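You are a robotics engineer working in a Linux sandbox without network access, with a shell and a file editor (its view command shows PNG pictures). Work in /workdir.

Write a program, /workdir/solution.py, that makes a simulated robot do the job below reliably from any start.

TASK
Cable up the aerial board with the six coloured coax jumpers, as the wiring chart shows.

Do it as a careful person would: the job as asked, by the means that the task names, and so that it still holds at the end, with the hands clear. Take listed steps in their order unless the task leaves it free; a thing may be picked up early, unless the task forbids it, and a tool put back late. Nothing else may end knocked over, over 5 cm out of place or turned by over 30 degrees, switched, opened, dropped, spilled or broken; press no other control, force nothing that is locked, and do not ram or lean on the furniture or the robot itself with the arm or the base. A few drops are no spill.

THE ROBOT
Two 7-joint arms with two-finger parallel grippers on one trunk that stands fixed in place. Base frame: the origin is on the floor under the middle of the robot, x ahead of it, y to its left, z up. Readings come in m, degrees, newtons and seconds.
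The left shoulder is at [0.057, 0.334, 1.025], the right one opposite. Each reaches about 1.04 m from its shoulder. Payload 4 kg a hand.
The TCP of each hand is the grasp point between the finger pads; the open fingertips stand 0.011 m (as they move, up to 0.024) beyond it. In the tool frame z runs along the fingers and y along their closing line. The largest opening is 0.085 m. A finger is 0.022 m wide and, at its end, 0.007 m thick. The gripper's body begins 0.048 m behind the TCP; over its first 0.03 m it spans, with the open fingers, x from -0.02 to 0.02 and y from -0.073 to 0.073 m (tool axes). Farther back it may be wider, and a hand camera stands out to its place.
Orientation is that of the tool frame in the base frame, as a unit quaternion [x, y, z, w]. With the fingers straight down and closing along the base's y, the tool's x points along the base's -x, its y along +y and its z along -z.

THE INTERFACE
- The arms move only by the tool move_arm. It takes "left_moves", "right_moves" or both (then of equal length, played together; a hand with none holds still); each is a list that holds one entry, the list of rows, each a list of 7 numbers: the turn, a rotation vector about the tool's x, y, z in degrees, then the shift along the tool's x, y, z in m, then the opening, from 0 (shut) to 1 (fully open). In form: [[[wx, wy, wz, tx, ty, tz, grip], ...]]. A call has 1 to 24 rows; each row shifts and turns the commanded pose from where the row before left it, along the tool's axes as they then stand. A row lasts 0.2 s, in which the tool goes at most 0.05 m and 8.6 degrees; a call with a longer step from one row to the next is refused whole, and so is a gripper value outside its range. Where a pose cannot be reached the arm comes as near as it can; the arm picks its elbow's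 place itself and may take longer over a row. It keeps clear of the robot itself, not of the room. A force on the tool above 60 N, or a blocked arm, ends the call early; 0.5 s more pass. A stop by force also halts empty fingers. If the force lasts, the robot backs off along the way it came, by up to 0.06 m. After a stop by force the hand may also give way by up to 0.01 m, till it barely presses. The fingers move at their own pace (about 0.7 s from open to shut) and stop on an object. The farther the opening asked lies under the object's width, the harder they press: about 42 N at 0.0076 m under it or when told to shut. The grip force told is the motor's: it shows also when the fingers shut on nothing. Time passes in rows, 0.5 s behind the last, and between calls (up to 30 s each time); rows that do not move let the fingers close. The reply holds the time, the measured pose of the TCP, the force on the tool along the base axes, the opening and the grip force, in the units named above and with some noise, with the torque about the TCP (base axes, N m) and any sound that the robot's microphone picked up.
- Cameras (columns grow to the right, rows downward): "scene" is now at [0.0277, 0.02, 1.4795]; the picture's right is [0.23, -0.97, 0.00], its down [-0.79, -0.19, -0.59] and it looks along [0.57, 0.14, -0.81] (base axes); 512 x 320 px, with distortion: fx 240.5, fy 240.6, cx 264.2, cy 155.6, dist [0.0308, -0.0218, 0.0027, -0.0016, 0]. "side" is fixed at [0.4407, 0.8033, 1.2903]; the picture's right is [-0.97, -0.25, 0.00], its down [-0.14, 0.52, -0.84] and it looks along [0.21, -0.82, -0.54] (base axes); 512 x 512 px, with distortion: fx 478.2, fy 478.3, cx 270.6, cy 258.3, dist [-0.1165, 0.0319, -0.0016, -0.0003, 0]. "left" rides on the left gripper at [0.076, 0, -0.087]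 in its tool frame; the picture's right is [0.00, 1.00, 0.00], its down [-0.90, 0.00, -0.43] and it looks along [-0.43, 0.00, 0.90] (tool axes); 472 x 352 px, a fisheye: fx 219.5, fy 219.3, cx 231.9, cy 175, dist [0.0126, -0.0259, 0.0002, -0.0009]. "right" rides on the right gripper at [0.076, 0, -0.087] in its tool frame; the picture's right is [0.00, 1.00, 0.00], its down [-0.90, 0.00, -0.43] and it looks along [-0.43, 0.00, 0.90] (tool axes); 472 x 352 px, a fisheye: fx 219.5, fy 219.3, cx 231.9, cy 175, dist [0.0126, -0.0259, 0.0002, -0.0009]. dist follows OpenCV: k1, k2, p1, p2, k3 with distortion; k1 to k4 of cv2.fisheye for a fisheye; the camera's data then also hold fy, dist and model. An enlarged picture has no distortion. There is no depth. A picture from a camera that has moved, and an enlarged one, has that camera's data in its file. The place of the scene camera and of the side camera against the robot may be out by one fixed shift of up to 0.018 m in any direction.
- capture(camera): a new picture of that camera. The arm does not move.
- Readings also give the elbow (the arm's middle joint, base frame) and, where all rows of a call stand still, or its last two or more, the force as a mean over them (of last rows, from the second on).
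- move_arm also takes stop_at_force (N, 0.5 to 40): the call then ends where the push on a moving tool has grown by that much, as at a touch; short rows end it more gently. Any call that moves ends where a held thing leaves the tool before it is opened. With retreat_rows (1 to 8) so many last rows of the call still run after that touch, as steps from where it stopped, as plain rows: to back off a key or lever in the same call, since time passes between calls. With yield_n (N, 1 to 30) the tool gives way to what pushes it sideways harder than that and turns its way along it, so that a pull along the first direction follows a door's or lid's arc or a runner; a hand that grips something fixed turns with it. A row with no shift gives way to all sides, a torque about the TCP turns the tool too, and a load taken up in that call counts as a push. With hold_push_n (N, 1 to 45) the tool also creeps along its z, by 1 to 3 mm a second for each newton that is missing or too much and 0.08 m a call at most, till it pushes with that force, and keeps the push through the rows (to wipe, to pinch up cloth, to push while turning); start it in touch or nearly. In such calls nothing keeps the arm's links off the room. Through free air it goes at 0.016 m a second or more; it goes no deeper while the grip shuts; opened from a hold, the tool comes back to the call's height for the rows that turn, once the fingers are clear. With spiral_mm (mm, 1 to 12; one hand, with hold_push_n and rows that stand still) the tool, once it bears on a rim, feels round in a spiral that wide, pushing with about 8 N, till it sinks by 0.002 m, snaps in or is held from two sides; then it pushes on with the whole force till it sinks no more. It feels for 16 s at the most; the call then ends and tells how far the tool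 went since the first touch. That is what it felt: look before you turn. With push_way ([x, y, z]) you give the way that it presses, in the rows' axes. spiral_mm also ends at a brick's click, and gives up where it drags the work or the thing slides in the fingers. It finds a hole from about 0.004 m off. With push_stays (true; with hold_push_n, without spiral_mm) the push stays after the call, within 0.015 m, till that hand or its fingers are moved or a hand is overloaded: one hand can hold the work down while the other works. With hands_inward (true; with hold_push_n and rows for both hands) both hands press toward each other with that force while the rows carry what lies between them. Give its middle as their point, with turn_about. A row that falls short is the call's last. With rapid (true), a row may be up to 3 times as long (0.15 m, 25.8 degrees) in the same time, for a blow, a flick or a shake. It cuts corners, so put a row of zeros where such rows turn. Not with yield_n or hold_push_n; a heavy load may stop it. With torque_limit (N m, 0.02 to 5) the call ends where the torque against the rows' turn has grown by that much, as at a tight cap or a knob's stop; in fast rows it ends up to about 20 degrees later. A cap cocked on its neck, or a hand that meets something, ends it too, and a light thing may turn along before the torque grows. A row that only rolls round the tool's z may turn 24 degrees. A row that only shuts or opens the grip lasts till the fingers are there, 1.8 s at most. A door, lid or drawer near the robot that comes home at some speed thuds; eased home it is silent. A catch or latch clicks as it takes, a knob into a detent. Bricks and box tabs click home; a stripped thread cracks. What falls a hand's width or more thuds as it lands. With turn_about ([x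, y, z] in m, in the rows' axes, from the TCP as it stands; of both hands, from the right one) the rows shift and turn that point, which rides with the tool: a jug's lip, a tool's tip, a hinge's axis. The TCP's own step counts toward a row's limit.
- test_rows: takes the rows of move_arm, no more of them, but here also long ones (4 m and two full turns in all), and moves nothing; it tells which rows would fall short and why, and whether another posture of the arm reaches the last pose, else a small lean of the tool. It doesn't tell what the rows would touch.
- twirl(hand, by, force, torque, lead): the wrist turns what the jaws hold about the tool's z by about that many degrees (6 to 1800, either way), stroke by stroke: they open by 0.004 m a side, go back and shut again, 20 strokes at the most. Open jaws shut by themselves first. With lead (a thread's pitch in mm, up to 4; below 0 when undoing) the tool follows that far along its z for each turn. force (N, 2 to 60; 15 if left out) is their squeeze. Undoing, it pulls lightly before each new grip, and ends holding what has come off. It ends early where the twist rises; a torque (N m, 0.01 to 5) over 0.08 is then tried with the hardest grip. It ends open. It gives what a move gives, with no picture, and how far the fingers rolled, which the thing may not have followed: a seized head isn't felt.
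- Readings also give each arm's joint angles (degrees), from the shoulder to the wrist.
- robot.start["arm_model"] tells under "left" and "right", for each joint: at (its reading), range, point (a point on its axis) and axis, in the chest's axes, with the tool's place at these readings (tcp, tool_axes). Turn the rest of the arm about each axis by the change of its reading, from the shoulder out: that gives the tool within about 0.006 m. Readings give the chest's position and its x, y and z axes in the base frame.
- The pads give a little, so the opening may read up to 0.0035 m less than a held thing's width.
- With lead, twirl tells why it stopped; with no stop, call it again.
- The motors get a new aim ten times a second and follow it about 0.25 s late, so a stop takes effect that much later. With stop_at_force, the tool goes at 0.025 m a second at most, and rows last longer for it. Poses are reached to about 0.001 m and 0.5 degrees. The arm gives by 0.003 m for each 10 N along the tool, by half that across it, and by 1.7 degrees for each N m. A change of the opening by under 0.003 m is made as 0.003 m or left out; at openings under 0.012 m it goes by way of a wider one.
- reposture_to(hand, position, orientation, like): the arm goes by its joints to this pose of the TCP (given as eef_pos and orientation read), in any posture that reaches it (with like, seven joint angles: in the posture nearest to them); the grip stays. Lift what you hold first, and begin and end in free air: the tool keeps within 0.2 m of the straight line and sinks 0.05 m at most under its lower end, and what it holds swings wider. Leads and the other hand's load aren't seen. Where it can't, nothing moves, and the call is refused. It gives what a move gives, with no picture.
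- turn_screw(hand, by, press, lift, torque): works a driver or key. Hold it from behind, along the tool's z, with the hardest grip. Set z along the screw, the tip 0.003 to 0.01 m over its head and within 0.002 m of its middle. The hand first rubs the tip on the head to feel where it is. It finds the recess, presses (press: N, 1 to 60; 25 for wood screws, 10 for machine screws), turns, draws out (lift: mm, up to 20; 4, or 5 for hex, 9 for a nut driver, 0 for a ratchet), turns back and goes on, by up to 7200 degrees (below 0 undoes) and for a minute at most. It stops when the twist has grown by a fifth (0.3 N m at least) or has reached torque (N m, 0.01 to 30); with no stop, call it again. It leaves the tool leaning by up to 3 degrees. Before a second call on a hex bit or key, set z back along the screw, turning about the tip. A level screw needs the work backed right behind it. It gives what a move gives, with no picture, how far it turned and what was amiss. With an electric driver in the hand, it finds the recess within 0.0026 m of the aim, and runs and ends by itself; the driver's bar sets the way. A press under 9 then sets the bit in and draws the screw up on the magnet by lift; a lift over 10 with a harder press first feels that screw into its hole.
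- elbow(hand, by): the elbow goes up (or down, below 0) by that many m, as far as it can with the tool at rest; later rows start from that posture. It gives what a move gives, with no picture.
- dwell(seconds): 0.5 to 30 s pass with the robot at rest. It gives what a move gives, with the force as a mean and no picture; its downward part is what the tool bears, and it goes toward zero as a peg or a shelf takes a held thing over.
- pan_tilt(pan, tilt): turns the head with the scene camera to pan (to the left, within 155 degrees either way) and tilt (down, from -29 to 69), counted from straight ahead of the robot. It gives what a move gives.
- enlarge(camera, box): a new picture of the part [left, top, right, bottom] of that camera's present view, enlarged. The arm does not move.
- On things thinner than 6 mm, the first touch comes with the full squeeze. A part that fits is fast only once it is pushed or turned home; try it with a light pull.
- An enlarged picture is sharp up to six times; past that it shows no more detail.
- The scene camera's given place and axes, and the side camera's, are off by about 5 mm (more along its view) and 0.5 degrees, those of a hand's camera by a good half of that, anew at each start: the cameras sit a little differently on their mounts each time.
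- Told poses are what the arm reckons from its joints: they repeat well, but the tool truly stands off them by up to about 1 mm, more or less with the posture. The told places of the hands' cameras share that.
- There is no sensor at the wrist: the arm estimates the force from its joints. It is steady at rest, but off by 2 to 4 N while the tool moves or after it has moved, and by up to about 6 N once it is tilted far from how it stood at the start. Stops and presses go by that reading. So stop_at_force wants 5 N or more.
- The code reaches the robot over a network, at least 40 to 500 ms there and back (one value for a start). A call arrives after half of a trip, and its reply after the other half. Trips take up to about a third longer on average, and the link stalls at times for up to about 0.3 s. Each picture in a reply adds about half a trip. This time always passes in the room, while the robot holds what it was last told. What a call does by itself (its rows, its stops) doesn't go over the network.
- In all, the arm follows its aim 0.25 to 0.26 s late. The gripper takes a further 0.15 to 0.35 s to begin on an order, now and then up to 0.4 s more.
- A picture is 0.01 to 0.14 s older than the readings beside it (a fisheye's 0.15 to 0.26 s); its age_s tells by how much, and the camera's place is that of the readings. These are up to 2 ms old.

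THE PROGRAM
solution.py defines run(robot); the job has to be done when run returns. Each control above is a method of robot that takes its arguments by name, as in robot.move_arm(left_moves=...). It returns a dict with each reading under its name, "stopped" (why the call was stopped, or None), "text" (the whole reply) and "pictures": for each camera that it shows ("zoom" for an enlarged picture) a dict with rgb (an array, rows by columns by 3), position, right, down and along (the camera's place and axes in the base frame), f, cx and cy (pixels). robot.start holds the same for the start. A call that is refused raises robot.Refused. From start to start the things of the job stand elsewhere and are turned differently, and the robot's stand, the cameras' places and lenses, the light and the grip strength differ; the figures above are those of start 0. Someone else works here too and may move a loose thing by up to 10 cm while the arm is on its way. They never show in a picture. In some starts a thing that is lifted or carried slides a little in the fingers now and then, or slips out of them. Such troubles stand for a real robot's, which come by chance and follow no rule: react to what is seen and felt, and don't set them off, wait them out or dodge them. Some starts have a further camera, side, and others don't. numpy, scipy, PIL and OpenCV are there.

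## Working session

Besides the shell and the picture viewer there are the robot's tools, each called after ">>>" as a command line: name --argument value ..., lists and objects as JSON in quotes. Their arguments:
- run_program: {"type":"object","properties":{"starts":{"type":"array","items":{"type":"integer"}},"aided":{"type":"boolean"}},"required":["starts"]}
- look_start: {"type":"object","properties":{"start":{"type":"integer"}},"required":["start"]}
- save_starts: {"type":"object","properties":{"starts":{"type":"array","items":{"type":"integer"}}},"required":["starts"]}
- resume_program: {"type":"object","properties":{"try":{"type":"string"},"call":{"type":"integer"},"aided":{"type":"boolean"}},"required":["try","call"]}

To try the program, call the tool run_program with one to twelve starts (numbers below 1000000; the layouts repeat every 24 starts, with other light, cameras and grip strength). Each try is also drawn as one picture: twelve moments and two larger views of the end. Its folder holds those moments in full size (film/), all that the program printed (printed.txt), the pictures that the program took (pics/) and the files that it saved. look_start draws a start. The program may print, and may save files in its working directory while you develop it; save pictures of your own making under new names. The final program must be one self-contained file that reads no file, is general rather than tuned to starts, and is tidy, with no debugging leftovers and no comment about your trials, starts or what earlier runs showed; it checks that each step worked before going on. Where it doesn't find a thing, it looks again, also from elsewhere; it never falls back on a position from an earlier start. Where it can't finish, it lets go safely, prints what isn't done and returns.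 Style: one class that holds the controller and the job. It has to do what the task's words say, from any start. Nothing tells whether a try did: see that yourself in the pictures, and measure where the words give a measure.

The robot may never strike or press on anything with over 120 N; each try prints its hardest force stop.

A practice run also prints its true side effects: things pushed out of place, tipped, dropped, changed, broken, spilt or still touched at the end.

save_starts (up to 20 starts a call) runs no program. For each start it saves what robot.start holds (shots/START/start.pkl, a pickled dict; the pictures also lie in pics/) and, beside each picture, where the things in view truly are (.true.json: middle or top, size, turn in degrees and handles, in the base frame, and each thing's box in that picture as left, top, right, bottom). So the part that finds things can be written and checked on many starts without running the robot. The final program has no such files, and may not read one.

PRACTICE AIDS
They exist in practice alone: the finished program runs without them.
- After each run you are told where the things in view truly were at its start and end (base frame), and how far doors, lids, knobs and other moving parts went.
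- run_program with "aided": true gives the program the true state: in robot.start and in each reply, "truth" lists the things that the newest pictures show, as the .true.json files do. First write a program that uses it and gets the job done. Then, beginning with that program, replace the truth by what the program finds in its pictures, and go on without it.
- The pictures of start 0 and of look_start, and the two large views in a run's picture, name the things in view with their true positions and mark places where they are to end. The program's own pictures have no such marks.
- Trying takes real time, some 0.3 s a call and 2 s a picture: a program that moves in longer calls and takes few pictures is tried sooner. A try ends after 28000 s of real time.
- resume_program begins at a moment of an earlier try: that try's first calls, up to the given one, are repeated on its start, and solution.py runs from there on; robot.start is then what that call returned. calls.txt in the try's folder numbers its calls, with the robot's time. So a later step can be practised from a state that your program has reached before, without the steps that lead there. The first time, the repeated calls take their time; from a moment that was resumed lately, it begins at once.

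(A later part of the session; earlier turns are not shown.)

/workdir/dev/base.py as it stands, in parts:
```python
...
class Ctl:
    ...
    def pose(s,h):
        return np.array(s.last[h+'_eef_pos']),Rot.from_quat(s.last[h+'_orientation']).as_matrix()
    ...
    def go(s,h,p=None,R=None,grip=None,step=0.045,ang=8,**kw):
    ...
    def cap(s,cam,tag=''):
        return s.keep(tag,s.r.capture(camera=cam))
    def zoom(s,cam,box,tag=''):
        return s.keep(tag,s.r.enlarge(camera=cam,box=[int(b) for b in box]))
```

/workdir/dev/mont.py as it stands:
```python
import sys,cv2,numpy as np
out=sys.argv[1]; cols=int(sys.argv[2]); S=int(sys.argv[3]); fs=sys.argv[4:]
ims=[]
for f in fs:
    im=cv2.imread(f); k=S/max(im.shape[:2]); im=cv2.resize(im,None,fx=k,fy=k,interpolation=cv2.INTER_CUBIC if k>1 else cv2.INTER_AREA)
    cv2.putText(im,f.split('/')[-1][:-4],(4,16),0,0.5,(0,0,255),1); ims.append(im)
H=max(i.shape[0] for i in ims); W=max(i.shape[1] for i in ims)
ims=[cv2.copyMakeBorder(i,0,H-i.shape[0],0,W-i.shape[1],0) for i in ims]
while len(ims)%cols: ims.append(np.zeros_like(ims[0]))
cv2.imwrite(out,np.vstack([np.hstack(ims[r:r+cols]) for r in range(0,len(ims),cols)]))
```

View /workdir/v/m.png

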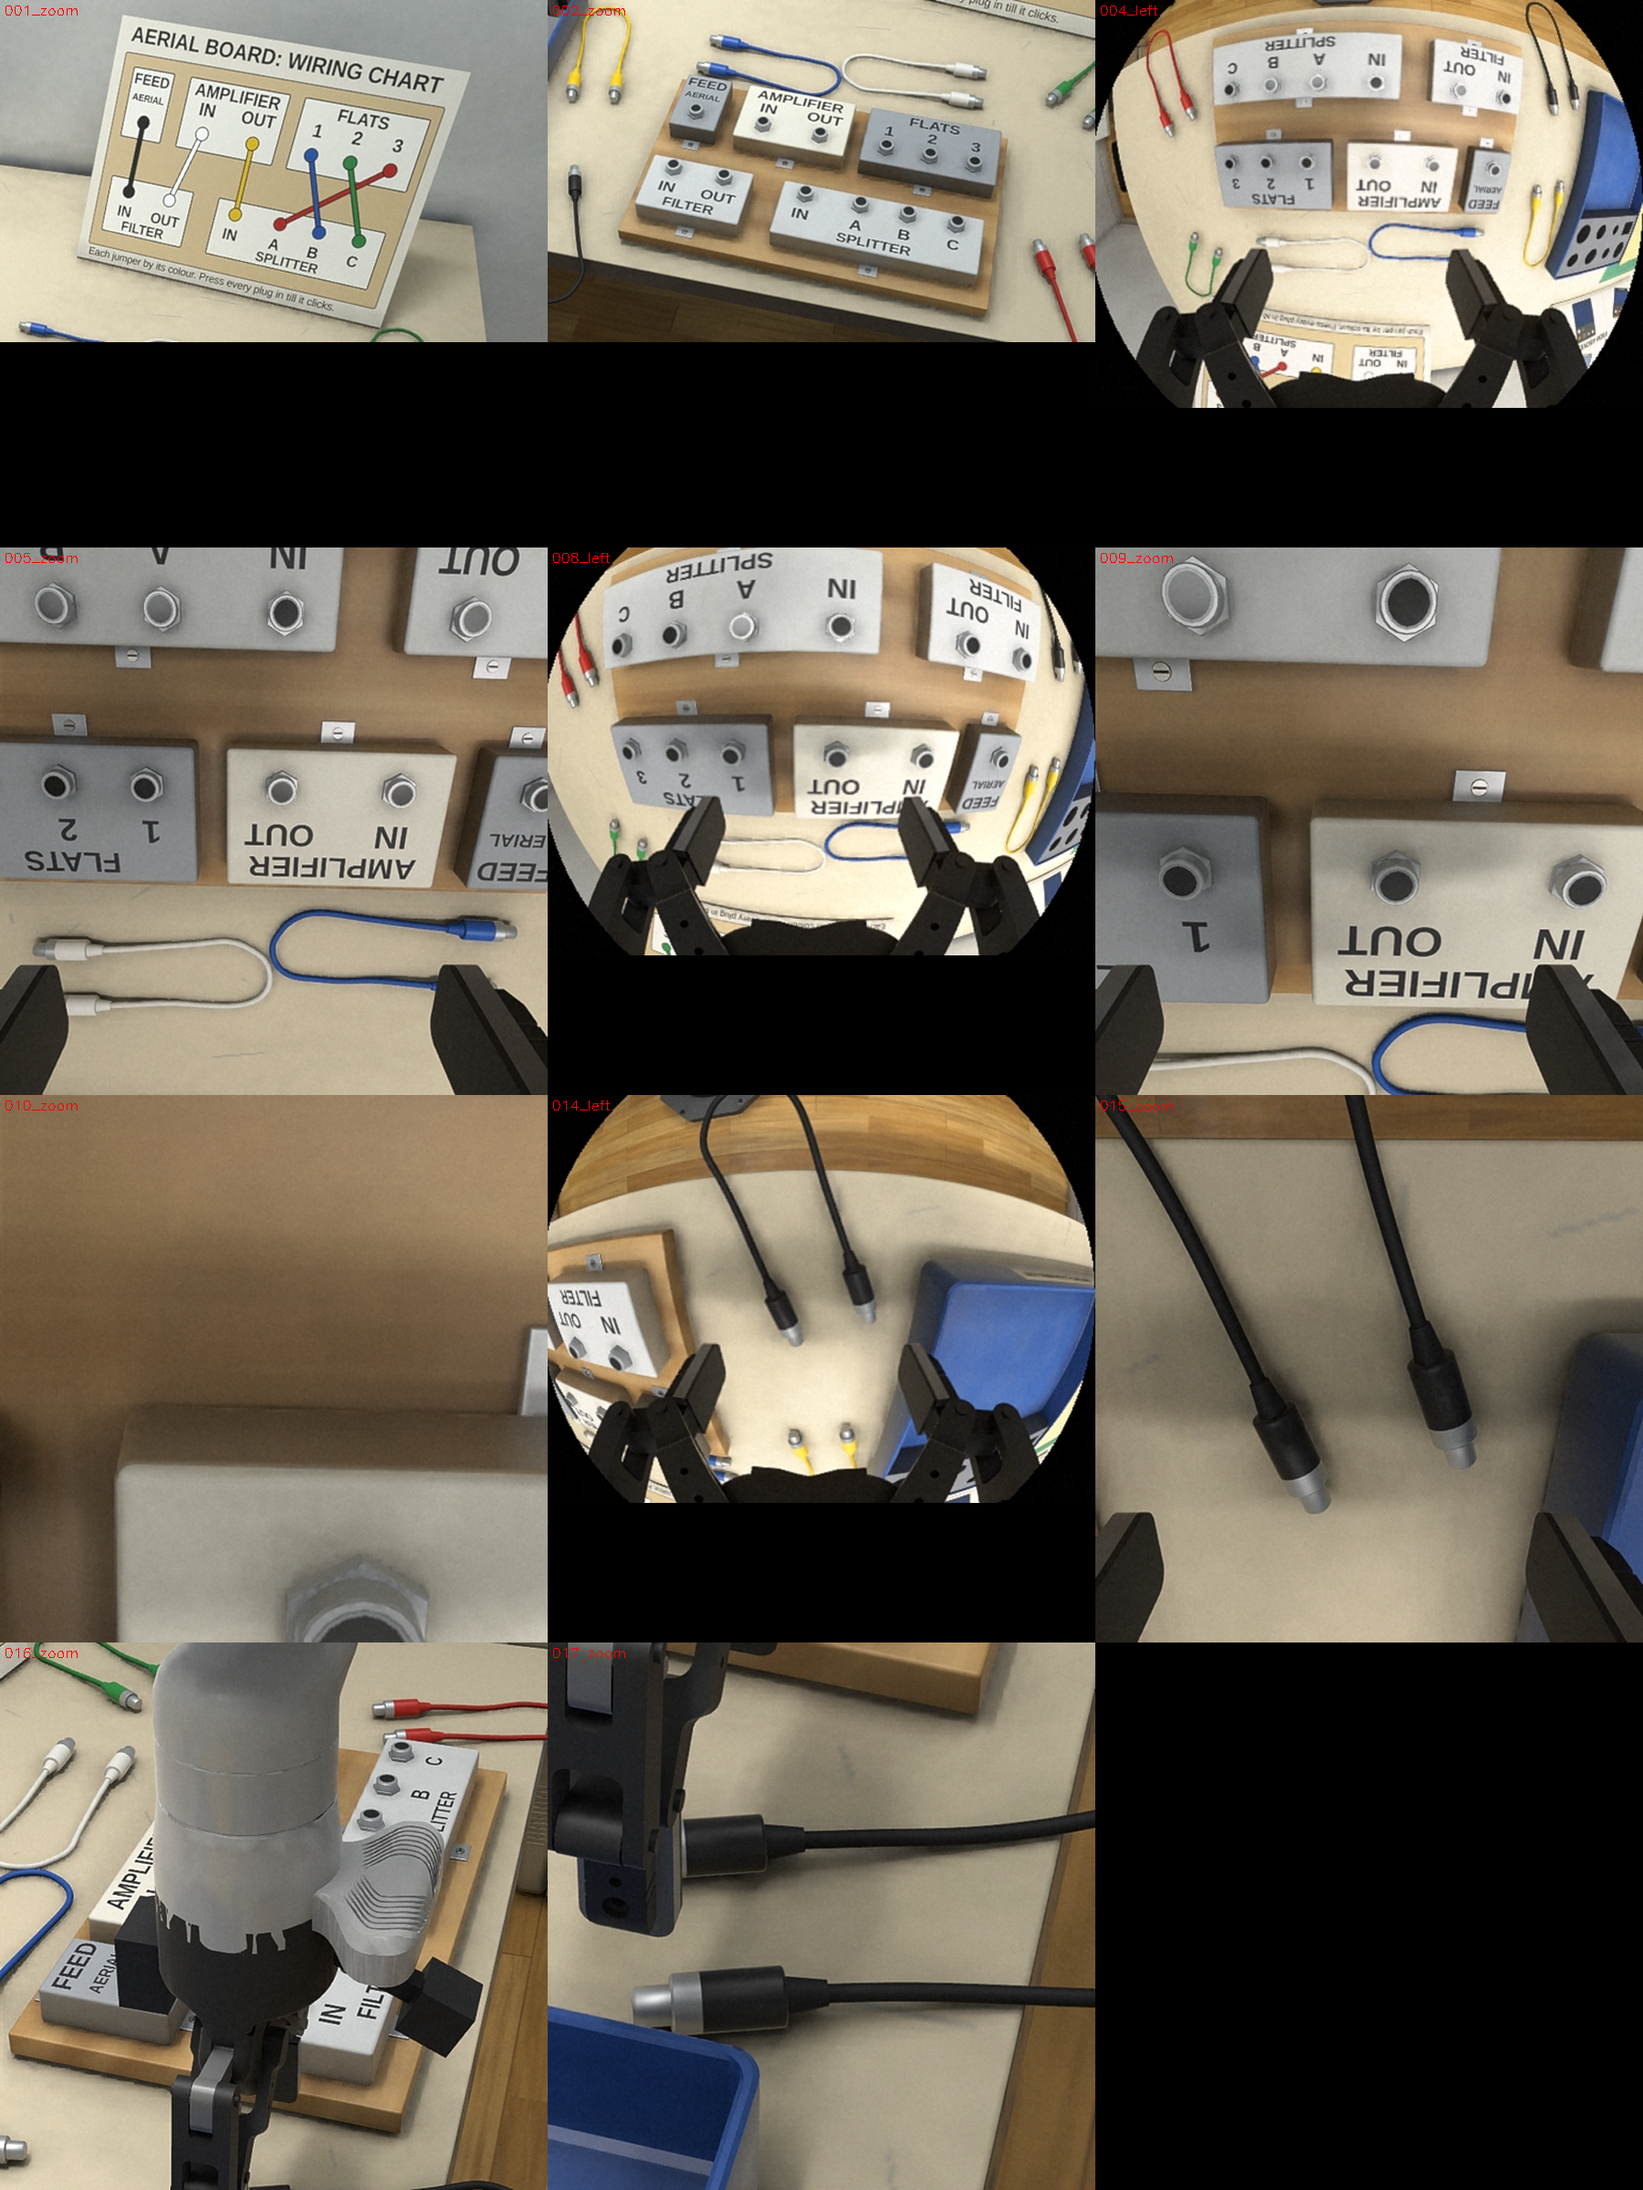

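```bash
cd /workdir; cat > dev/cam.py <<'EOF'
import numpy as np, cv2, json
def load(path):
    d=json.load(open(path[:-4]+'.json')); d={k:(np.array(v) if isinstance(v,list) else v) for k,v in d.items()}
    d['rgb']=cv2.imread(path)[:,:,::-1].copy(); return d
def axes(c): return np.array([c['right'],c['down'],c['along']])
def project(c,P):
    P=np.asarray(P,float); q=(P-c['position'])@axes(c).T
    m=c.get('model'); f=c['f']; fy=c.get('fy',f)
    if m=='fisheye':
        r=np.hypot(q[...,0],q[...,1])+1e-12; t=np.arctan2(r,q[...,2]); k=c['dist']
        td=t*(1+k[0]*t**2+k[1]*t**4+k[2]*t**6+k[3]*t**8); x=q[...,0]/r*td; y=q[...,1]/r*td
    else:
        x=q[...,0]/q[...,2]; y=q[...,1]/q[...,2]
        if m=='radial':
            k1,k2,p1,p2,k3=c['dist']; r2=x*x+y*y; g=1+k1*r2+k2*r2**2+k3*r2**3
            x,y=x*g+2*p1*x*y+p2*(r2+2*x*x),y*g+p1*(r2+2*y*y)+2*p2*x*y
    return np.stack([f*x+c['cx'],fy*y+c['cy']],-1)
def ray(c,uv):
    uv=np.asarray(uv,float).reshape(-1,1,2); m=c.get('model')
    K=np.array([[c['f'],0,c['cx']],[0,c.get('fy',c['f']),c['cy']],[0,0,1]])
    if m=='fisheye': n=cv2.fisheye.undistortPoints(uv,K,np.array(c['dist']))
    else: n=cv2.undistortPoints(uv,K,np.array(c['dist']) if m else None)
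    d=np.c_[n.reshape(-1,2),np.ones(len(uv))]@axes(c); return d/np.linalg.norm(d,axis=1,keepdims=True)
def onplane(c,uv,z):
    d=ray(c,uv); return c['position']+d*((z-c['position'][2])/d[:,2])[:,None]
def tri(obs):
    A=np.zeros((3,3)); b=np.zeros(3)
    for c,uv in obs:
        d=ray(c,uv)[0]; M=np.eye(3)-np.outer(d,d); A+=M; b+=M@c['position']
    return np.linalg.solve(A,b)
def ortho(c,z,x0,x1,y0,y1,res):
    X,Y=np.meshgrid(np.arange(x1,x0,-res),np.arange(y1,y0,-res),indexing='ij')
    uv=project(c,np.stack([X,Y,np.full_like(X,z)],-1)).astype(np.float32)
    return cv2.remap(c['rgb'],uv[...,0],uv[...,1],cv2.INTER_CUBIC)
EOF
python3 - <<'EOF'
import sys; sys.path.insert(0,'dev')
from cam import *
R='runs/004_start0/pics/'
a=load(R+'005_zoom.png'); b=load(R+'009_zoom.png'); s=load(R+'002_zoom.png')
k=472/553
def A(x,y): return [x*k,(y-553)*k]
def B(x,y): return [(x-1106)*k,(y-553)*k]
for n,p,q in [('spIN',(289,619),(1420,607)),('spA',(161,612),(1200,596)),('ampOUT',(285,799),(1409,895)),('f1',(145,795),(1190,889)),('ampcorner',(232,757),(1327,826)),('screw',(342,741),(1494,795))]:
    print(n,tri([(a,A(*p)),(b,B(*q))]))
cv2.imwrite('v/o.png',np.vstack([ortho(load(R+f),0.78,0.5,0.78,-0.15,0.3,0.0004)[:,:,::-1] for f in ['004_left.png','002_zoom.png']]))
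EOF
```

```text
spIN [0.57789263 0.08204104 0.79120728]
spA [0.57527969 0.02697226 0.79398837]
ampOUT [0.65555724 0.08099955 0.80160432]
f1 [0.65433711 0.01345064 0.79914134]
ampcorner [0.63828469 0.05544635 0.78779133]
screw [0.6342915  0.11197821 0.76789929]
```

View /workdir/v/o.png

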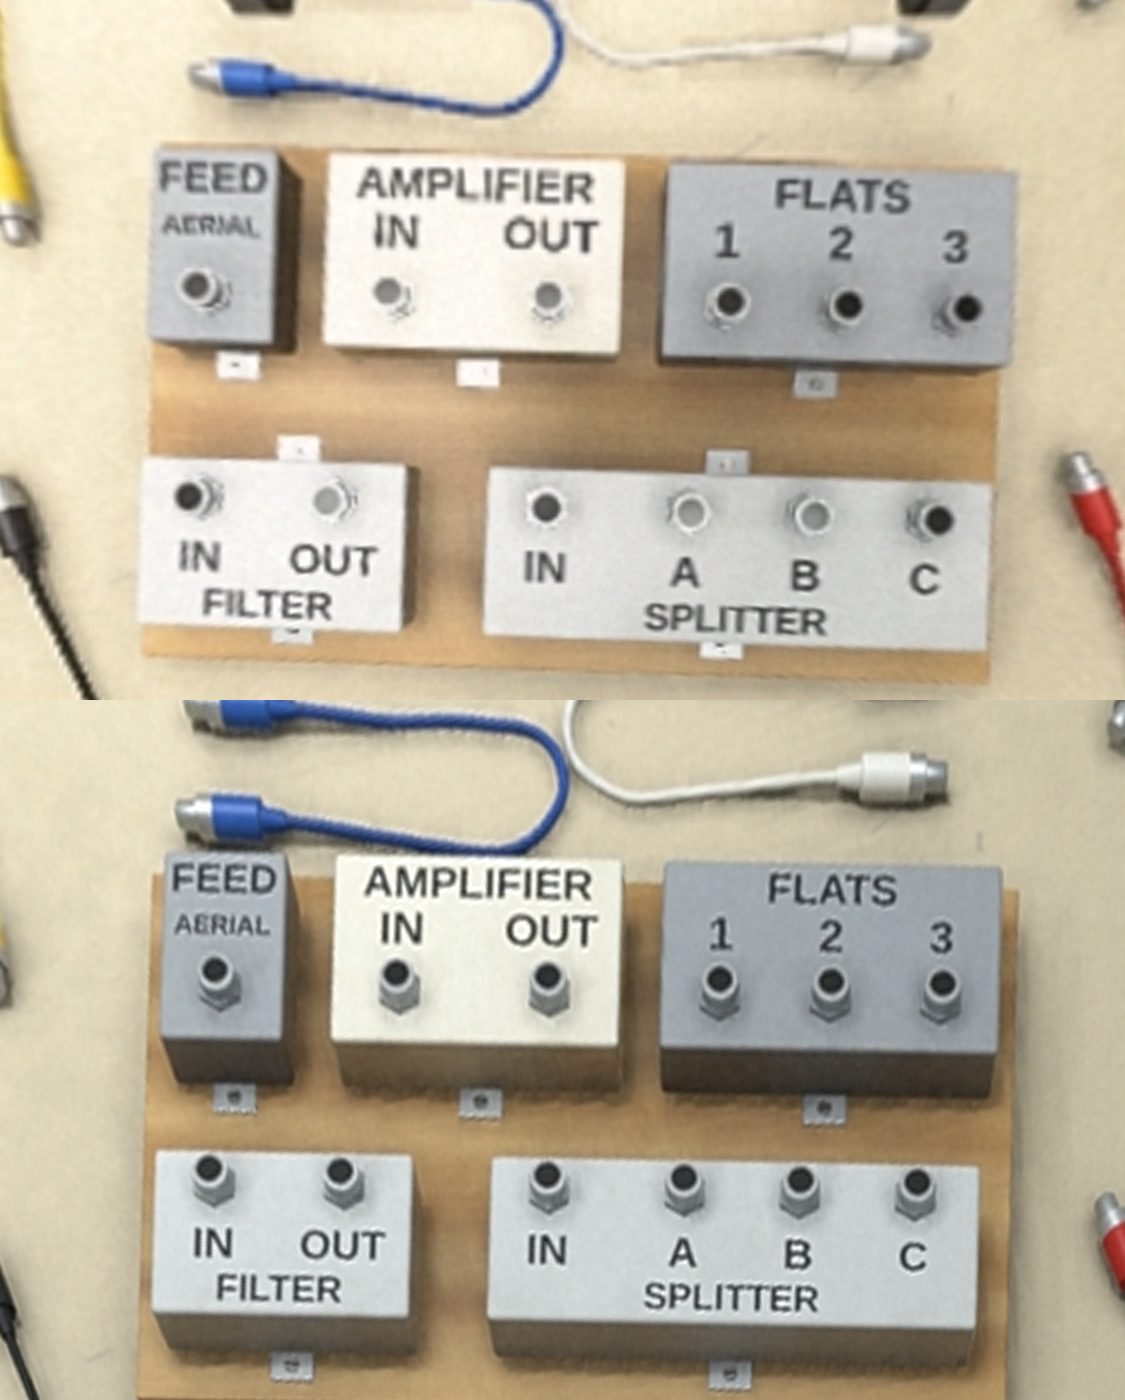

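```bash
cd /workdir; cat >> dev/base.py <<'EOF'
def camaxes(c): return np.array([c['right'],c['down'],c['along']])
def project(c,P):
    P=np.asarray(P,float); q=(P-c['position'])@camaxes(c).T
    m=c.get('model'); f=c['f']; fy=c.get('fy',f)
    if m=='fisheye':
        r=np.hypot(q[...,0],q[...,1])+1e-12; t=np.arctan2(r,q[...,2]); k=c['dist']
        td=t*(1+k[0]*t**2+k[1]*t**4+k[2]*t**6+k[3]*t**8); x=q[...,0]/r*td; y=q[...,1]/r*td
    else:
        x=q[...,0]/q[...,2]; y=q[...,1]/q[...,2]
        if m=='radial':
            k1,k2,p1,p2,k3=c['dist']; r2=x*x+y*y; g=1+k1*r2+k2*r2**2+k3*r2**3
            x,y=x*g+2*p1*x*y+p2*(r2+2*x*x),y*g+p1*(r2+2*y*y)+2*p2*x*y
    return np.stack([f*x+c['cx'],fy*y+c['cy']],-1)
def look(c,cam,P,size):
    if cam in ('left','right'):
        p,R=c.pose(cam); d=dict(position=p+R@[0.076,0,-0.087],right=R@[0,1,0],down=R@[-.903,0,-.43],along=R@[-.43,0,.903],f=219.5,cx=231.9,cy=175,model='fisheye',dist=[0.0126, -0.0259, 0.0002, -0.0009]); W,H=472,352
    else:
        d=c.r.start['pictures'][cam] if cam in c.r.start['pictures'] else CAMS[cam]; H,W=(320,512) if cam=='scene' else (512,512)
    u,v=project(d,P); h=d['f']*size/2/np.linalg.norm(np.array(P)-d['position'])
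    return c.zoom(cam,[max(0,u-h),max(0,v-h),min(W,u+h),min(H,v+h)])
CAMS={'side':{'position': np.array([0.4407, 0.8033, 1.2903]), 'right': [-0.9671, -0.2545,  0.    ], 'down': [-0.1363,  0.5179, -0.8445], 'along': [ 0.2149, -0.8167, -0.5356], 'f': 478.2, 'cx': 270.6, 'cy': 258.3, 'fy': 478.3, 'dist': [-0.1165,  0.0319, -0.0016, -0.0003,  0.    ], 'model': 'radial'},
'scene':{'position': np.array([0.0277, 0.02  , 1.4795]), 'right': [ 0.2315, -0.9728,  0.    ], 'down': [-0.7851, -0.1868, -0.5905], 'along': [ 0.5744,  0.1367, -0.8071], 'f': 240.5, 'cx': 264.2, 'cy': 155.6, 'fy': 240.6, 'dist': [ 0.0308, -0.0218,  0.0027, -0.0016,  0.    ], 'model': 'radial'}}
def tool(yaw,tilt):
    """x axis heads toward yaw; tilt>0 swings z toward yaw (camera goes on top)."""
    a=np.array([np.cos(np.radians(yaw)),np.sin(np.radians(yaw)),0]); t=np.radians(tilt); Z=np.array([0,0,1.])
    z=a*np.sin(t)-Z*np.cos(t); x=a*np.cos(t)+Z*np.sin(t)
    return np.c_[x,np.cross(z,x),z]
EOF
cat dev/base.py > solution.py; cat >> solution.py <<'EOF'
def run(robot):
    c=Ctl(robot); h='left'
    P=np.array([0.569,0.325,0.747]); yaw=20; th=45
    a=np.array([np.cos(np.radians(yaw)),np.sin(np.radians(yaw)),0])
    R=tool(yaw,th)
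    c.go(h,[0.55,0.3,0.95],tool(-90,0))
    r=c.go(h,[0.55,0.3,0.95],R,grip=0.4); print(r['left_joint angles'])
    corner=P-0.002*a; corner[2]=0.741
    tcp=corner-R@[-0.011,0,0.024]
    c.go(h,tcp+[0,0,0.04]); c.cap(h); look(c,'side',P,0.15)
    c.go(h,tcp+[0,0,0.004])
    r=c.go(h,tcp-[0,0,0.006],stop_at_force=6); print(r['text']); print('touch',c.pose(h)[0]-tcp)
    c.go(h,c.pose(h)[0]+[0,0,0.002],R)
    c.go(h,grip=0); look(c,'side',P,0.1); look(c,h,P,0.08)
    p=c.cmd[h][0]
    c.go(h,p+[0,0,0.15]); look(c,'side',c.cmd[h][0],0.35); c.cap(h)
    r=c.go(h,None,tool(yaw,th-90)); print(r['left_joint angles']); look(c,'side',c.cmd[h][0],0.35); c.cap(h);look(c,'scene',c.cmd[h][0],0.35)
    r=c.go(h,None,tool(yaw+70,th-90)); print(r['left_joint angles']); look(c,'side',c.cmd[h][0],0.35); c.cap(h);look(c,'scene',c.cmd[h][0],0.35)
    print([t for t in c.last['truth'] if 'black' in t['name']])
EOF
```

```text
(no output)
```

>>> run_program --starts '[0]' --aided true

```text
start 0: the program ran to its end; ended at 27 s after 22 calls; force stops 0; side effects: black jumper b is still touched; picture: runs/005_start0/film.png
truly, at the start (base frame, m): black coax jumper middle [0.48, 0.317, 0.742]; black coax plug middle [0.553, 0.37, 0.747], turned -70.0 degrees; black coax plug middle [0.569, 0.325, 0.747], turned -70.0 degrees; white coax jumper middle [0.807, 0.03, 0.743]; white coax plug middle [0.83, -0.056, 0.747], turned -155.0 degrees; white coax plug middle [0.782, -0.056, 0.747], turned -3.0 degrees; yellow coax jumper middle [0.795, 0.367, 0.743]; yellow coax plug middle [0.715, 0.327, 0.747], turned -81.0 degrees; yellow coax plug middle [0.706, 0.375, 0.747], turned -81.0 degrees; red coax jumper middle [0.51, -0.205, 0.743]; red coax plug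 middle [0.582, -0.151, 0.747], turned -68.0 degrees; red coax plug middle [0.599, -0.196, 0.747], turned -68.0 degrees; blue coax jumper middle [0.785, 0.137, 0.743]; blue coax plug middle [0.767, 0.224, 0.747], turned 1.0 degrees; blue coax plug middle [0.815, 0.221, 0.747], turned -2.0 degrees; green coax jumper middle [0.877, -0.227, 0.743]
truly, at the end (base frame, m): black coax jumper middle [0.515, 0.26, 0.889]; black coax plug middle [0.516, 0.284, 0.762], turned -42.0 degrees; black coax plug middle [0.56, 0.303, 0.903], turned -85.0 degrees; white coax jumper middle [0.807, 0.03, 0.743]; white coax plug middle [0.83, -0.056, 0.747], turned -155.0 degrees; white coax plug middle [0.782, -0.056, 0.747], turned -3.0 degrees; yellow coax jumper middle [0.795, 0.367, 0.743]; yellow coax plug middle [0.715, 0.327, 0.747], turned -81.0 degrees; yellow coax plug middle [0.706, 0.375, 0.747], turned -81.0 degrees; red coax jumper middle [0.51, -0.205, 0.743]; red coax plug middle [0.582, -0.151, 0.747], turned -68.0 degrees; red coax plug middle [0.599, -0.196, 0.747], turned -68.0 degrees; blue coax jumper middle [0.785, 0.137, 0.743]; blue coax plug middle [0.767, 0.224, 0.747], turned 1.0 degrees; blue coax plug middle [0.815, 0.221, 0.747], turned -2.0 degrees; green coax jumper middle [0.877, -0.227, 0.743]
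  0.3] F [2.2, -1.7, 0.4] gap 0.0852 t 3.1
left err [0.  0.  0.3] [-0.1 -0.1  0.3] F [2.5, -2.0, -2.7] gap 0.0336 t 6.9
[68.0, 26.8, 64.3, 129.5, -2.5, -1.2, -32.9]
left err [-0.3 -0.2 -0.8] [ 0.1 -0.   0.2] F [1.1, -2.1, -1.9] gap 0.0336 t 8.7
left err [-0.1  0.6 -0.4] [ 0.1 -0.   0.3] F [1.5, -3.2, -2.0] gap 0.0336 t 10.5
STOP stopped in row 1 (left hand): the force on the tool changed by as much as was asked; the commanded pose now lies on the row's line, as far along as the tool got
clock: 11.9
left_eef_pos: [0.5578, 0.3211, 0.7642]
left_orientation: [0.91, 0.162, 0.377, -0.067]
left_force: [1.2, -3.1, -0.4]
left_wrist_torque: [0.31, 0.16, 0.33]
left_finger_gap: 0.034
left_gripper_force: 0.2
left_joint angles: [42.8, 55.8, 37.0, 134.3, -4.0, -36.7, -45.1]
left_elbow: [0.321, 0.097, 1.2581]
right_eef_pos: [0.4479, -0.6029, 1.0727]
right_orientation: [0.0, 1.0, 0.0, 0.0]
right_force: [0.9, -0.1, -1.7]
right_wrist_torque: [0.0, 0.16, -0.06]
right_finger_gap: 0.0852
right_gripper_force: 0.0
right_joint angles: [-20.6, 23.1, 23.3, 73.8, -9.0, 84.9, -137.0]
right_elbow: [0.2149, -0.3941, 1.411]
left joints allow a turn about the tool's z of: [320.0, -250.0]
chest position: [-0.0001, 0.0001, 1.0249]
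chest axes: [[1.0, 0.0, 0.0], [0.0, 1.0, 0.0], [0.0, 0.0, 1.0]]
head pan, tilt: [13.4, 53.8]
stopped in row 1 (left hand): the force on the tool changed by as much as was asked; the commanded pose now lies on the row's line, as far along as the tool got
touch [-6.82595441e-04 -7.19777989e-05 -1.54873734e-03]
left err [-0.1  0.3  0.1] [ 0.1  0.  -0.3] F [0.8, -3.4, -1.7] gap 0.0336 t 12.9
left err [-0.1  0.3  0. ] [ 0.1  0.  -0.3] F [0.8, -3.3, -1.7] gap 0.014 t 14.3
left err [-0.2  0.  -0.1] [-0.  -0.  -0.3] F [1.1, -1.0, -2.6] gap 0.014 t 16.9
left err [ 0.2 -0.2 -0.4] [ 1.9 -5.4 -0.2] F [-0.5, -2.1, 1.3] gap 0.014 t 21.2
[-4.9, 63.4, -0.1, 37.2, -10.5, 117.3, -16.5]
left err [ 0.9  0.5 -0.5] [ 2.1 -5.2 -0. ] F [-2.1, -3.1, -1.4] gap 0.014 t 25.2
[-21.2, 41.2, 3.1, 88.4, -44.8, 73.5, -41.7]
[{'name': 'black coax jumper', 'centre': [0.511, 0.264, 0.889], 'corners': [[0.492, 0.236, 0.905], [0.558, 0.302, 0.925], [0.558, 0.302, 0.925], [0.487, 0.239, 0.881]], 'top_z': 0.95}, {'name': 'black coax plug', 'centre': [0.504, 0.293, 0.762], 'size': [0.014, 0.014, 0.044], 'yaw': -41.0, 'tilt': 15, 'foot_top_z': [0.738, 0.786]}, {'name': 'black coax plug', 'centre': [0.56, 0.304, 0.903], 'size': [0.014, 0.014, 0.044], 'yaw': -85.0, 'tilt': 5, 'foot_top_z': [0.881, 0.926]}]
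```

```bash
cd /workdir; python3 dev/mont.py v/m.png 4 450 $(ls runs/005_start0/pics/*.png | grep -v 000_)
```

```text
(no output)
```

View /workdir/v/m.png

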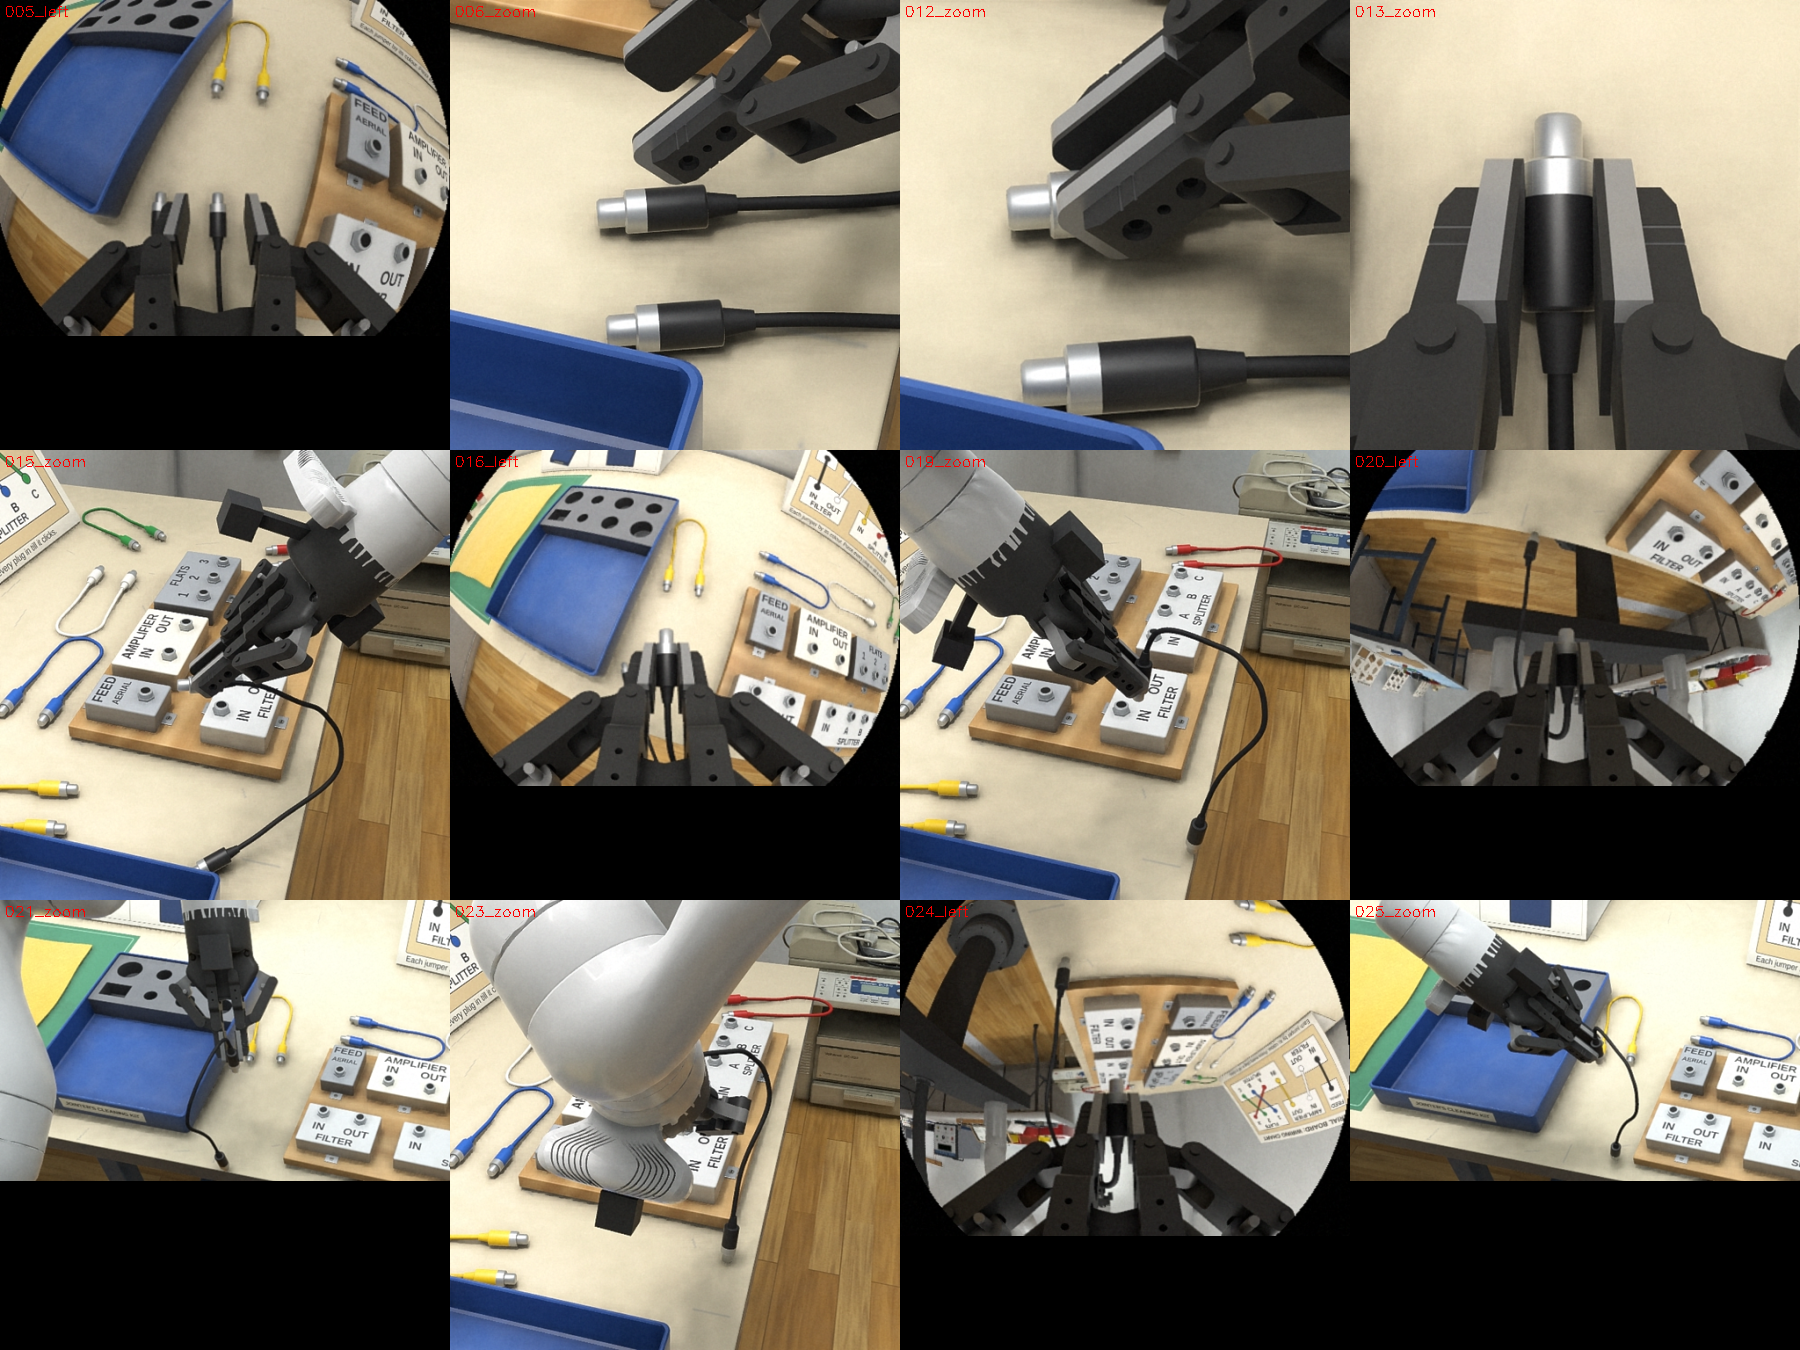

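```bash
cd /workdir; cat > dev/kin.py <<'EOF'
import numpy as np, pickle
from scipy.spatial.transform import Rotation as Rot
def rotm(a,t):
    K=np.array([[0,-a[2],a[1]],[a[2],0,-a[0]],[-a[1],a[0],0]]); return np.eye(3)+np.sin(t)*K+(1-np.cos(t))*K@K
class Arm:
    def __init__(s,start,h):
        m=start['arm_model'][h]; C=np.array(start['chest axes']).T; o=np.array(start['chest position'])
        s.at=np.radians(m['at']); s.rng=np.radians(m['range']); s.pt=np.array(m['point'])@C.T+o
        s.ax=np.array(m['axis'])@C.T; s.ax/=np.linalg.norm(s.ax,axis=1,keepdims=True)
        s.tcp=C@m['tcp']+o; s.R=Rot.from_matrix(C@np.array(m['tool_axes']).T).as_matrix()
    def fk(s,q):
        R=np.eye(3); t=np.zeros(3); P=[];A=[]
        for i in range(7):
            P.append(R@s.pt[i]+t); A.append(R@s.ax[i])
            Q=rotm(s.ax[i],q[i]-s.at[i]); t=t+R@(s.pt[i]-Q@s.pt[i]); R=R@Q
        return R@s.tcp+t,R@s.R,np.array(P),np.array(A)
    def ik(s,p,R,q0,pref=None,it=60,margin=np.radians(3)):
        q=np.array(q0,float)
        for k in range(it):
            t,Q,P,A=s.fk(q); e=np.r_[p-t,0.3*Rot.from_matrix(R@Q.T).as_rotvec()]
            J=np.r_[np.cross(A,t-P).T,0.3*A.T]
            Ji=J.T@np.linalg.inv(J@J.T+1e-4*np.eye(6)); dq=Ji@e
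            if pref is not None and k<it-15: dq+=0.2*(np.eye(7)-Ji@J)@(pref-q)
            dq*=min(1,0.4/np.abs(dq).max()); q=np.clip(q+dq,s.rng[:,0]+margin,s.rng[:,1]-margin)
            if np.linalg.norm(e)<1e-4 and (pref is None or k>=it-15): break
        return q,np.linalg.norm(e)
EOF
python3 - <<'EOF'
import sys; sys.path.insert(0,'dev')
from kin import *; from base import tool
st=pickle.load(open('shots/0/start.pkl','rb'))
np.set_printoptions(precision=3,suppress=True,linewidth=200)
for h in ('left','right'):
    A=Arm(st,h)
    print(h,A.fk(np.zeros(7))[:3])
A=Arm(st,'left')
print(A.fk(np.radians([42.8, 55.8, 37.0, 134.3, -4.0, -36.7, -45.1]))[:2])
# heading = where the tool points (horizontal part of z); camera under -> x heads opposite
for h,pts in (('left',[(0.66,-0.1),(0.72,-0.2),(0.66,0.2),(0.58,0.2),(0.58,-0.1)]),('right',[(0.66,-0.1),(0.66,0.2),(0.58,0.2),(0.58,-0.1)])):
    A=Arm(st,h); sg=1 if h=='left' else -1
    for p in pts:
        for head in (0,-30*sg,-60*sg,-90*sg,-110*sg):
            R=tool(head+180,-45); best=None
            q0=np.radians([0,40,0,80,0,40,0.])
            q0=A.at.copy(); q0[[0,2,4]]=0
            res=[]
            for j7 in (-150,-60,60,150):
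                q0[6]=np.radians(j7); pref=q0.copy()
                q,e=A.ik(np.array([*p,0.83]),R,q0,pref); res.append((round(e,4),np.degrees(q).round()))
            e,q=min(res,key=lambda r:(r[0]>1e-3,abs(r[1][2])))
            print(h,p,head,e,q)
EOF
```

```text
left (array([0.06 , 0.329, 2.07 ]), array([[-1., -0., -0.],
       [ 0., -1.,  0.],
       [-0.,  0.,  1.]]), array([[0.06 , 0.33 , 0.896],
       [0.06 , 0.335, 1.025],
       [0.06 , 0.342, 1.235],
       [0.06 , 0.335, 1.446],
       [0.06 , 0.329, 1.654],
       [0.06 , 0.329, 1.76 ],
       [0.06 , 0.329, 1.928]]))
right (array([ 0.06 , -0.329,  2.07 ]), array([[-1., -0.,  0.],
       [ 0., -1.,  0.],
       [ 0.,  0.,  1.]]), array([[ 0.06 , -0.33 ,  0.896],
       [ 0.06 , -0.335,  1.025],
       [ 0.06 , -0.342,  1.235],
       [ 0.06 , -0.335,  1.446],
       [ 0.06 , -0.329,  1.654],
       [ 0.06 , -0.329,  1.76 ],
       [ 0.06 , -0.329,  1.927]]))
(array([0.557, 0.321, 0.764]), array([[ 0.665,  0.345,  0.663],
       [ 0.244, -0.939,  0.244],
       [ 0.706, -0.001, -0.708]]))
left (0.66, -0.1) 0 0.0 [49. 55.  2. 78. 68. 33. 76.]
left (0.66, -0.1) -30 0.0 [  41.   50.    6.   91.  -21.   -6. -167.]
left (0.66, -0.1) -60 0.0 [ 24.  53.  -3.  85. -82.  22. -72.]
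left (0.66, -0.1) -90 0.0 [ 20.  62.   1.  61. -56.  55. -76.]
left (0.66, -0.1) -110 0.0 [ 17.  76.  -6.  29. -40.  79. -79.]
left (0.72, -0.2) 0 0.0 [ 52.  71.   6.  41.  42.  46. 105.]
left (0.72, -0.2) -30 0.0 [ 45.  62.   8.  63.  15.  13. 153.]
left (0.72, -0.2) -60 0.0 [  30.   64.   -5.   57.  -42.   24. -116.]
left (0.72, -0.2) -90 0.0 [  24.   83.   -9.   13.  -34.   67. -105.]
left (0.72, -0.2) -110 0.5297 [  30.  109.  -12.    5.  -38.  114. -129.]
left (0.66, 0.2) 0 0.0001 [  24.   42.    7.  116.  -26.  -22. -172.]
left (0.66, 0.2) -30 0.0 [  4.  42.   1. 114.  49. -26. 153.]
left (0.66, 0.2) -60 0.0 [ -4.  48.   5.  97. -78.  46. -50.]
left (0.66, 0.2) -90 0.0 [ -5.  59.   7.  70. -54.  72. -54.]
left (0.66, 0.2) -110 0.0 [ -6.  69.   3.  46. -42.  91. -54.]
left (0.58, 0.2) 0 0.0001 [  24.   38.    1.  129.  -29.  -34. -172.]
left (0.58, 0.2) -30 0.0002 [  1.  38.  -3. 129.  33. -33. 172.]
left (0.58, 0.2) -60 0.0 [ -6.  42.   3. 113. -86.  43. -35.]
left (0.58, 0.2) -90 0.0 [ -4.  51.  10.  90. -58.  67. -41.]
left (0.58, 0.2) -110 0.0 [ -3.  58.   9.  72. -46.  82. -41.]
left (0.58, -0.1) 0 0.0 [51. 51. -7. 90. 81. 41. 60.]
left (0.58, -0.1) -30 0.0 [  48.   46.    6.  104.  -27.  -15. -167.]
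left (0.58, -0.1) -60 0.0 [  25.   47.   -8.  100. -114.   17.  -39.]
left (0.58, -0.1) -90 0.0 [ 22.  54.   1.  81. -65.  47. -64.]
left (0.58, -0.1) -110 0.0 [ 21.  62.   0.  61. -51.  67. -65.]
right (0.66, -0.1) 0 0.0 [  31.   44.    1.  107.  -62.  -24. -144.]
right (0.66, -0.1) 30 0.0001 [ 12.  44.  -6. 110.  21. -19. 172.]
right (0.66, -0.1) 60 0.0 [  5.  48.   1.  97. -83.  36. -53.]
right (0.66, -0.1) 90 0.0 [  3.  58.   5.  71. -56.  65. -59.]
right (0.66, -0.1) 110 0.0 [  2.  68.   1.  47. -43.  85. -60.]
right (0.66, 0.2) 0 0.0001 [56. 65.  4. 55. 50. 43. 92.]
right (0.66, 0.2) 30 0.0 [ 46.  57.   1.  75.  64.  11. 104.]
right (0.66, 0.2) 60 0.0 [ 38.  58.   6.  72. -73.  23. -93.]
right (0.66, 0.2) 90 0.0 [ 27.  68.  -0.  47. -51.  54. -90.]
right (0.66, 0.2) 110 0.1202 [  27.   95.  -14.    5.  -31.   96. -101.]
right (0.58, 0.2) 0 0.0 [61. 59.  1. 69. 59. 44. 78.]
right (0.58, 0.2) 30 0.0 [  52.   52.    0.   88.  -82.  -15. -114.]
right (0.58, 0.2) 60 0.0 [  29.   53.  -18.   88. -108.    4.  -48.]
right (0.58, 0.2) 90 0.0 [ 31.  59.   1.  70. -62.  44. -77.]
right (0.58, 0.2) 110 0.0 [ 28.  69.  -3.  46. -47.  66. -78.]
right (0.58, -0.1) 0 0.0 [  35.   41.   -3.  120.  -57.  -33. -155.]
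right (0.58, -0.1) 30 0.0001 [ 21.  39.   2. 125.  17. -30. 172.]
right (0.58, -0.1) 60 0.0 [  6.  42.   0. 113. -98.  36. -35.]
right (0.58, -0.1) 90 0.0 [  5.  50.   6.  91. -63.  59. -47.]
right (0.58, -0.1) 110 0.0 [  5.  57.   6.  73. -49.  76. -47.]
```

```bash
cd /workdir; cat runs/005_start0/calls.txt | tr '\n' ';'; cat dev/base.py > solution.py; cat >> solution.py <<'EOF'
def run(robot):
    c=Ctl(robot); h='left'; c.grip[h]=0
    r=c.go(h,[0.62,0.15,1.02],tool(90,-45)); print(r['left_joint angles'])
    for i in range(8):
        r=look(c,'scene',c.cmd[h][0]-[0,0,0.08],0.3)
        r=robot.dwell(seconds=0.5)
        print(r['clock'],[(t['centre'],t['tilt']) for t in r['truth'] if 'black coax plug' in t['name']])
EOF
```

```text
1 3.1 s move_arm;2 6.9 s move_arm;3 8.7 s move_arm;4 8.9 s capture;5 9.4 s enlarge;6 10.5 s move_arm;7 11.9 s move_arm;8 12.9 s move_arm;9 14.3 s move_arm;10 14.6 s enlarge;11 15.0 s enlarge;12 16.9 s move_arm;13 17.1 s enlarge;14 17.6 s capture;15 21.2 s move_arm;16 21.5 s enlarge;17 21.9 s capture;18 22.5 s enlarge;19 25.2 s move_arm;20 25.5 s enlarge;21 25.9 s capture;22 26.3 s enlarge;
```

>>> resume_program --try "runs/005_start0" --call 19 --aided true

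```text
start 0: the program ran to its end; ended at 41 s after 17 calls; force stops 0; side effects: black jumper b is still touched; picture: runs/006_start0/film.png
truly, at the start (base frame, m): black coax jumper middle [0.48, 0.317, 0.742]; black coax plug middle [0.553, 0.37, 0.747], turned -70.0 degrees; black coax plug middle [0.569, 0.325, 0.747], turned -70.0 degrees; white coax jumper middle [0.807, 0.03, 0.743]; white coax plug middle [0.83, -0.056, 0.747], turned -155.0 degrees; white coax plug middle [0.782, -0.056, 0.747], turned -3.0 degrees; yellow coax jumper middle [0.795, 0.367, 0.743]; yellow coax plug middle [0.715, 0.327, 0.747], turned -81.0 degrees; yellow coax plug middle [0.706, 0.375, 0.747], turned -81.0 degrees; red coax jumper middle [0.51, -0.205, 0.743]; red coax plug middle [0.582, -0.151, 0.747], turned -68.0 degrees; red coax plug middle [0.599, -0.196, 0.747], turned -68.0 degrees; blue coax jumper middle [0.785, 0.137, 0.743]; blue coax plug middle [0.767, 0.224, 0.747], turned 1.0 degrees; blue coax plug middle [0.815, 0.221, 0.747], turned -2.0 degrees; green coax jumper middle [0.877, -0.227, 0.743]
truly, at the end (base frame, m): black coax jumper middle [0.582, 0.087, 0.986]; black coax plug middle [0.579, 0.101, 0.853], turned -34.0 degrees; black coax plug middle [0.62, 0.131, 1.01], turned -85.0 degrees; white coax jumper middle [0.807, 0.03, 0.743]; white coax plug middle [0.83, -0.056, 0.747], turned -155.0 degrees; white coax plug middle [0.782, -0.056, 0.747], turned -3.0 degrees; yellow coax jumper middle [0.795, 0.367, 0.743]; yellow coax plug middle [0.715, 0.327, 0.747], turned -81.0 degrees; yellow coax plug middle [0.706, 0.375, 0.747], turned -81.0 degrees; red coax jumper middle [0.51, -0.205, 0.743];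 red coax plug middle [0.582, -0.151, 0.747], turned -68.0 degrees; red coax plug middle [0.599, -0.196, 0.747], turned -68.0 degrees; blue coax jumper middle [0.785, 0.137, 0.743]; blue coax plug middle [0.767, 0.224, 0.747], turned 1.0 degrees; blue coax plug middle [0.815, 0.221, 0.747], turned -2.0 degrees; green coax jumper middle [0.877, -0.227, 0.743]
left err [-0.6 -0.5  1.3] [ 0.1 -0.2 -0.1] F [-2.3, -2.2, -0.5] gap 0.014 t 27.0
[-3.5, 39.1, 1.0, 71.5, -46.6, 78.5, -71.9]
28.8 [([0.576, 0.101, 0.854], 8), ([0.62, 0.131, 1.01], 1)]
30.5 [([0.579, 0.101, 0.853], 8), ([0.62, 0.131, 1.01], 1)]
32.2 [([0.579, 0.101, 0.853], 8), ([0.62, 0.131, 1.01], 1)]
34.0 [([0.579, 0.101, 0.853], 8), ([0.62, 0.131, 1.01], 1)]
35.8 [([0.579, 0.101, 0.853], 8), ([0.62, 0.131, 1.01], 1)]
37.5 [([0.579, 0.101, 0.853], 8), ([0.62, 0.131, 1.01], 1)]
39.2 [([0.579, 0.101, 0.853], 8), ([0.62, 0.131, 1.01], 1)]
40.9 [([0.579, 0.101, 0.853], 8), ([0.62, 0.131, 1.01], 1)]
```

```bash
cd /workdir; cat dev/base.py > solution.py; cat >> solution.py <<'EOF'
def run(robot):
    c=Ctl(robot)
    B=np.array([0.615,0.07,0.795])
    c.zoom('scene',[230,95,345,185],'scene')
    for h,sg in (('left',1),('right',-1)):
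        if h=='right':
            c.go('left',[0.45,0.45,1.1],tool(90,0)); c.go(h,[0.5,-0.2,1.05])
        for k,(yaw,tilt,d,off) in enumerate([(180,0,0.22,0),(180,-10,0.16,0.07),(180,-10,0.16,-0.07),(180-45*sg,-20,0.2,0),(180-90*sg,-25,0.2,0),(180-90*sg,0,0.2,0.05*sg),(180-135*sg,0,0.22,0),(0,30,0.2,0),(0,45,0.2,0)]):
            R=tool(yaw,tilt); al=R@[-.43,0,.903]
            p=B+[0,off,0]-al*d-R@[0.076,0,-0.087]
            p[2]=max(p[2],0.87)
            r=c.go(h,p,R); print(r[h+'_joint angles'])
            robot.dwell(seconds=0.5)
            c.cap(h,h); c.zoom(h,[126,60,346,280],h)
EOF
```

```text
(no output)
```

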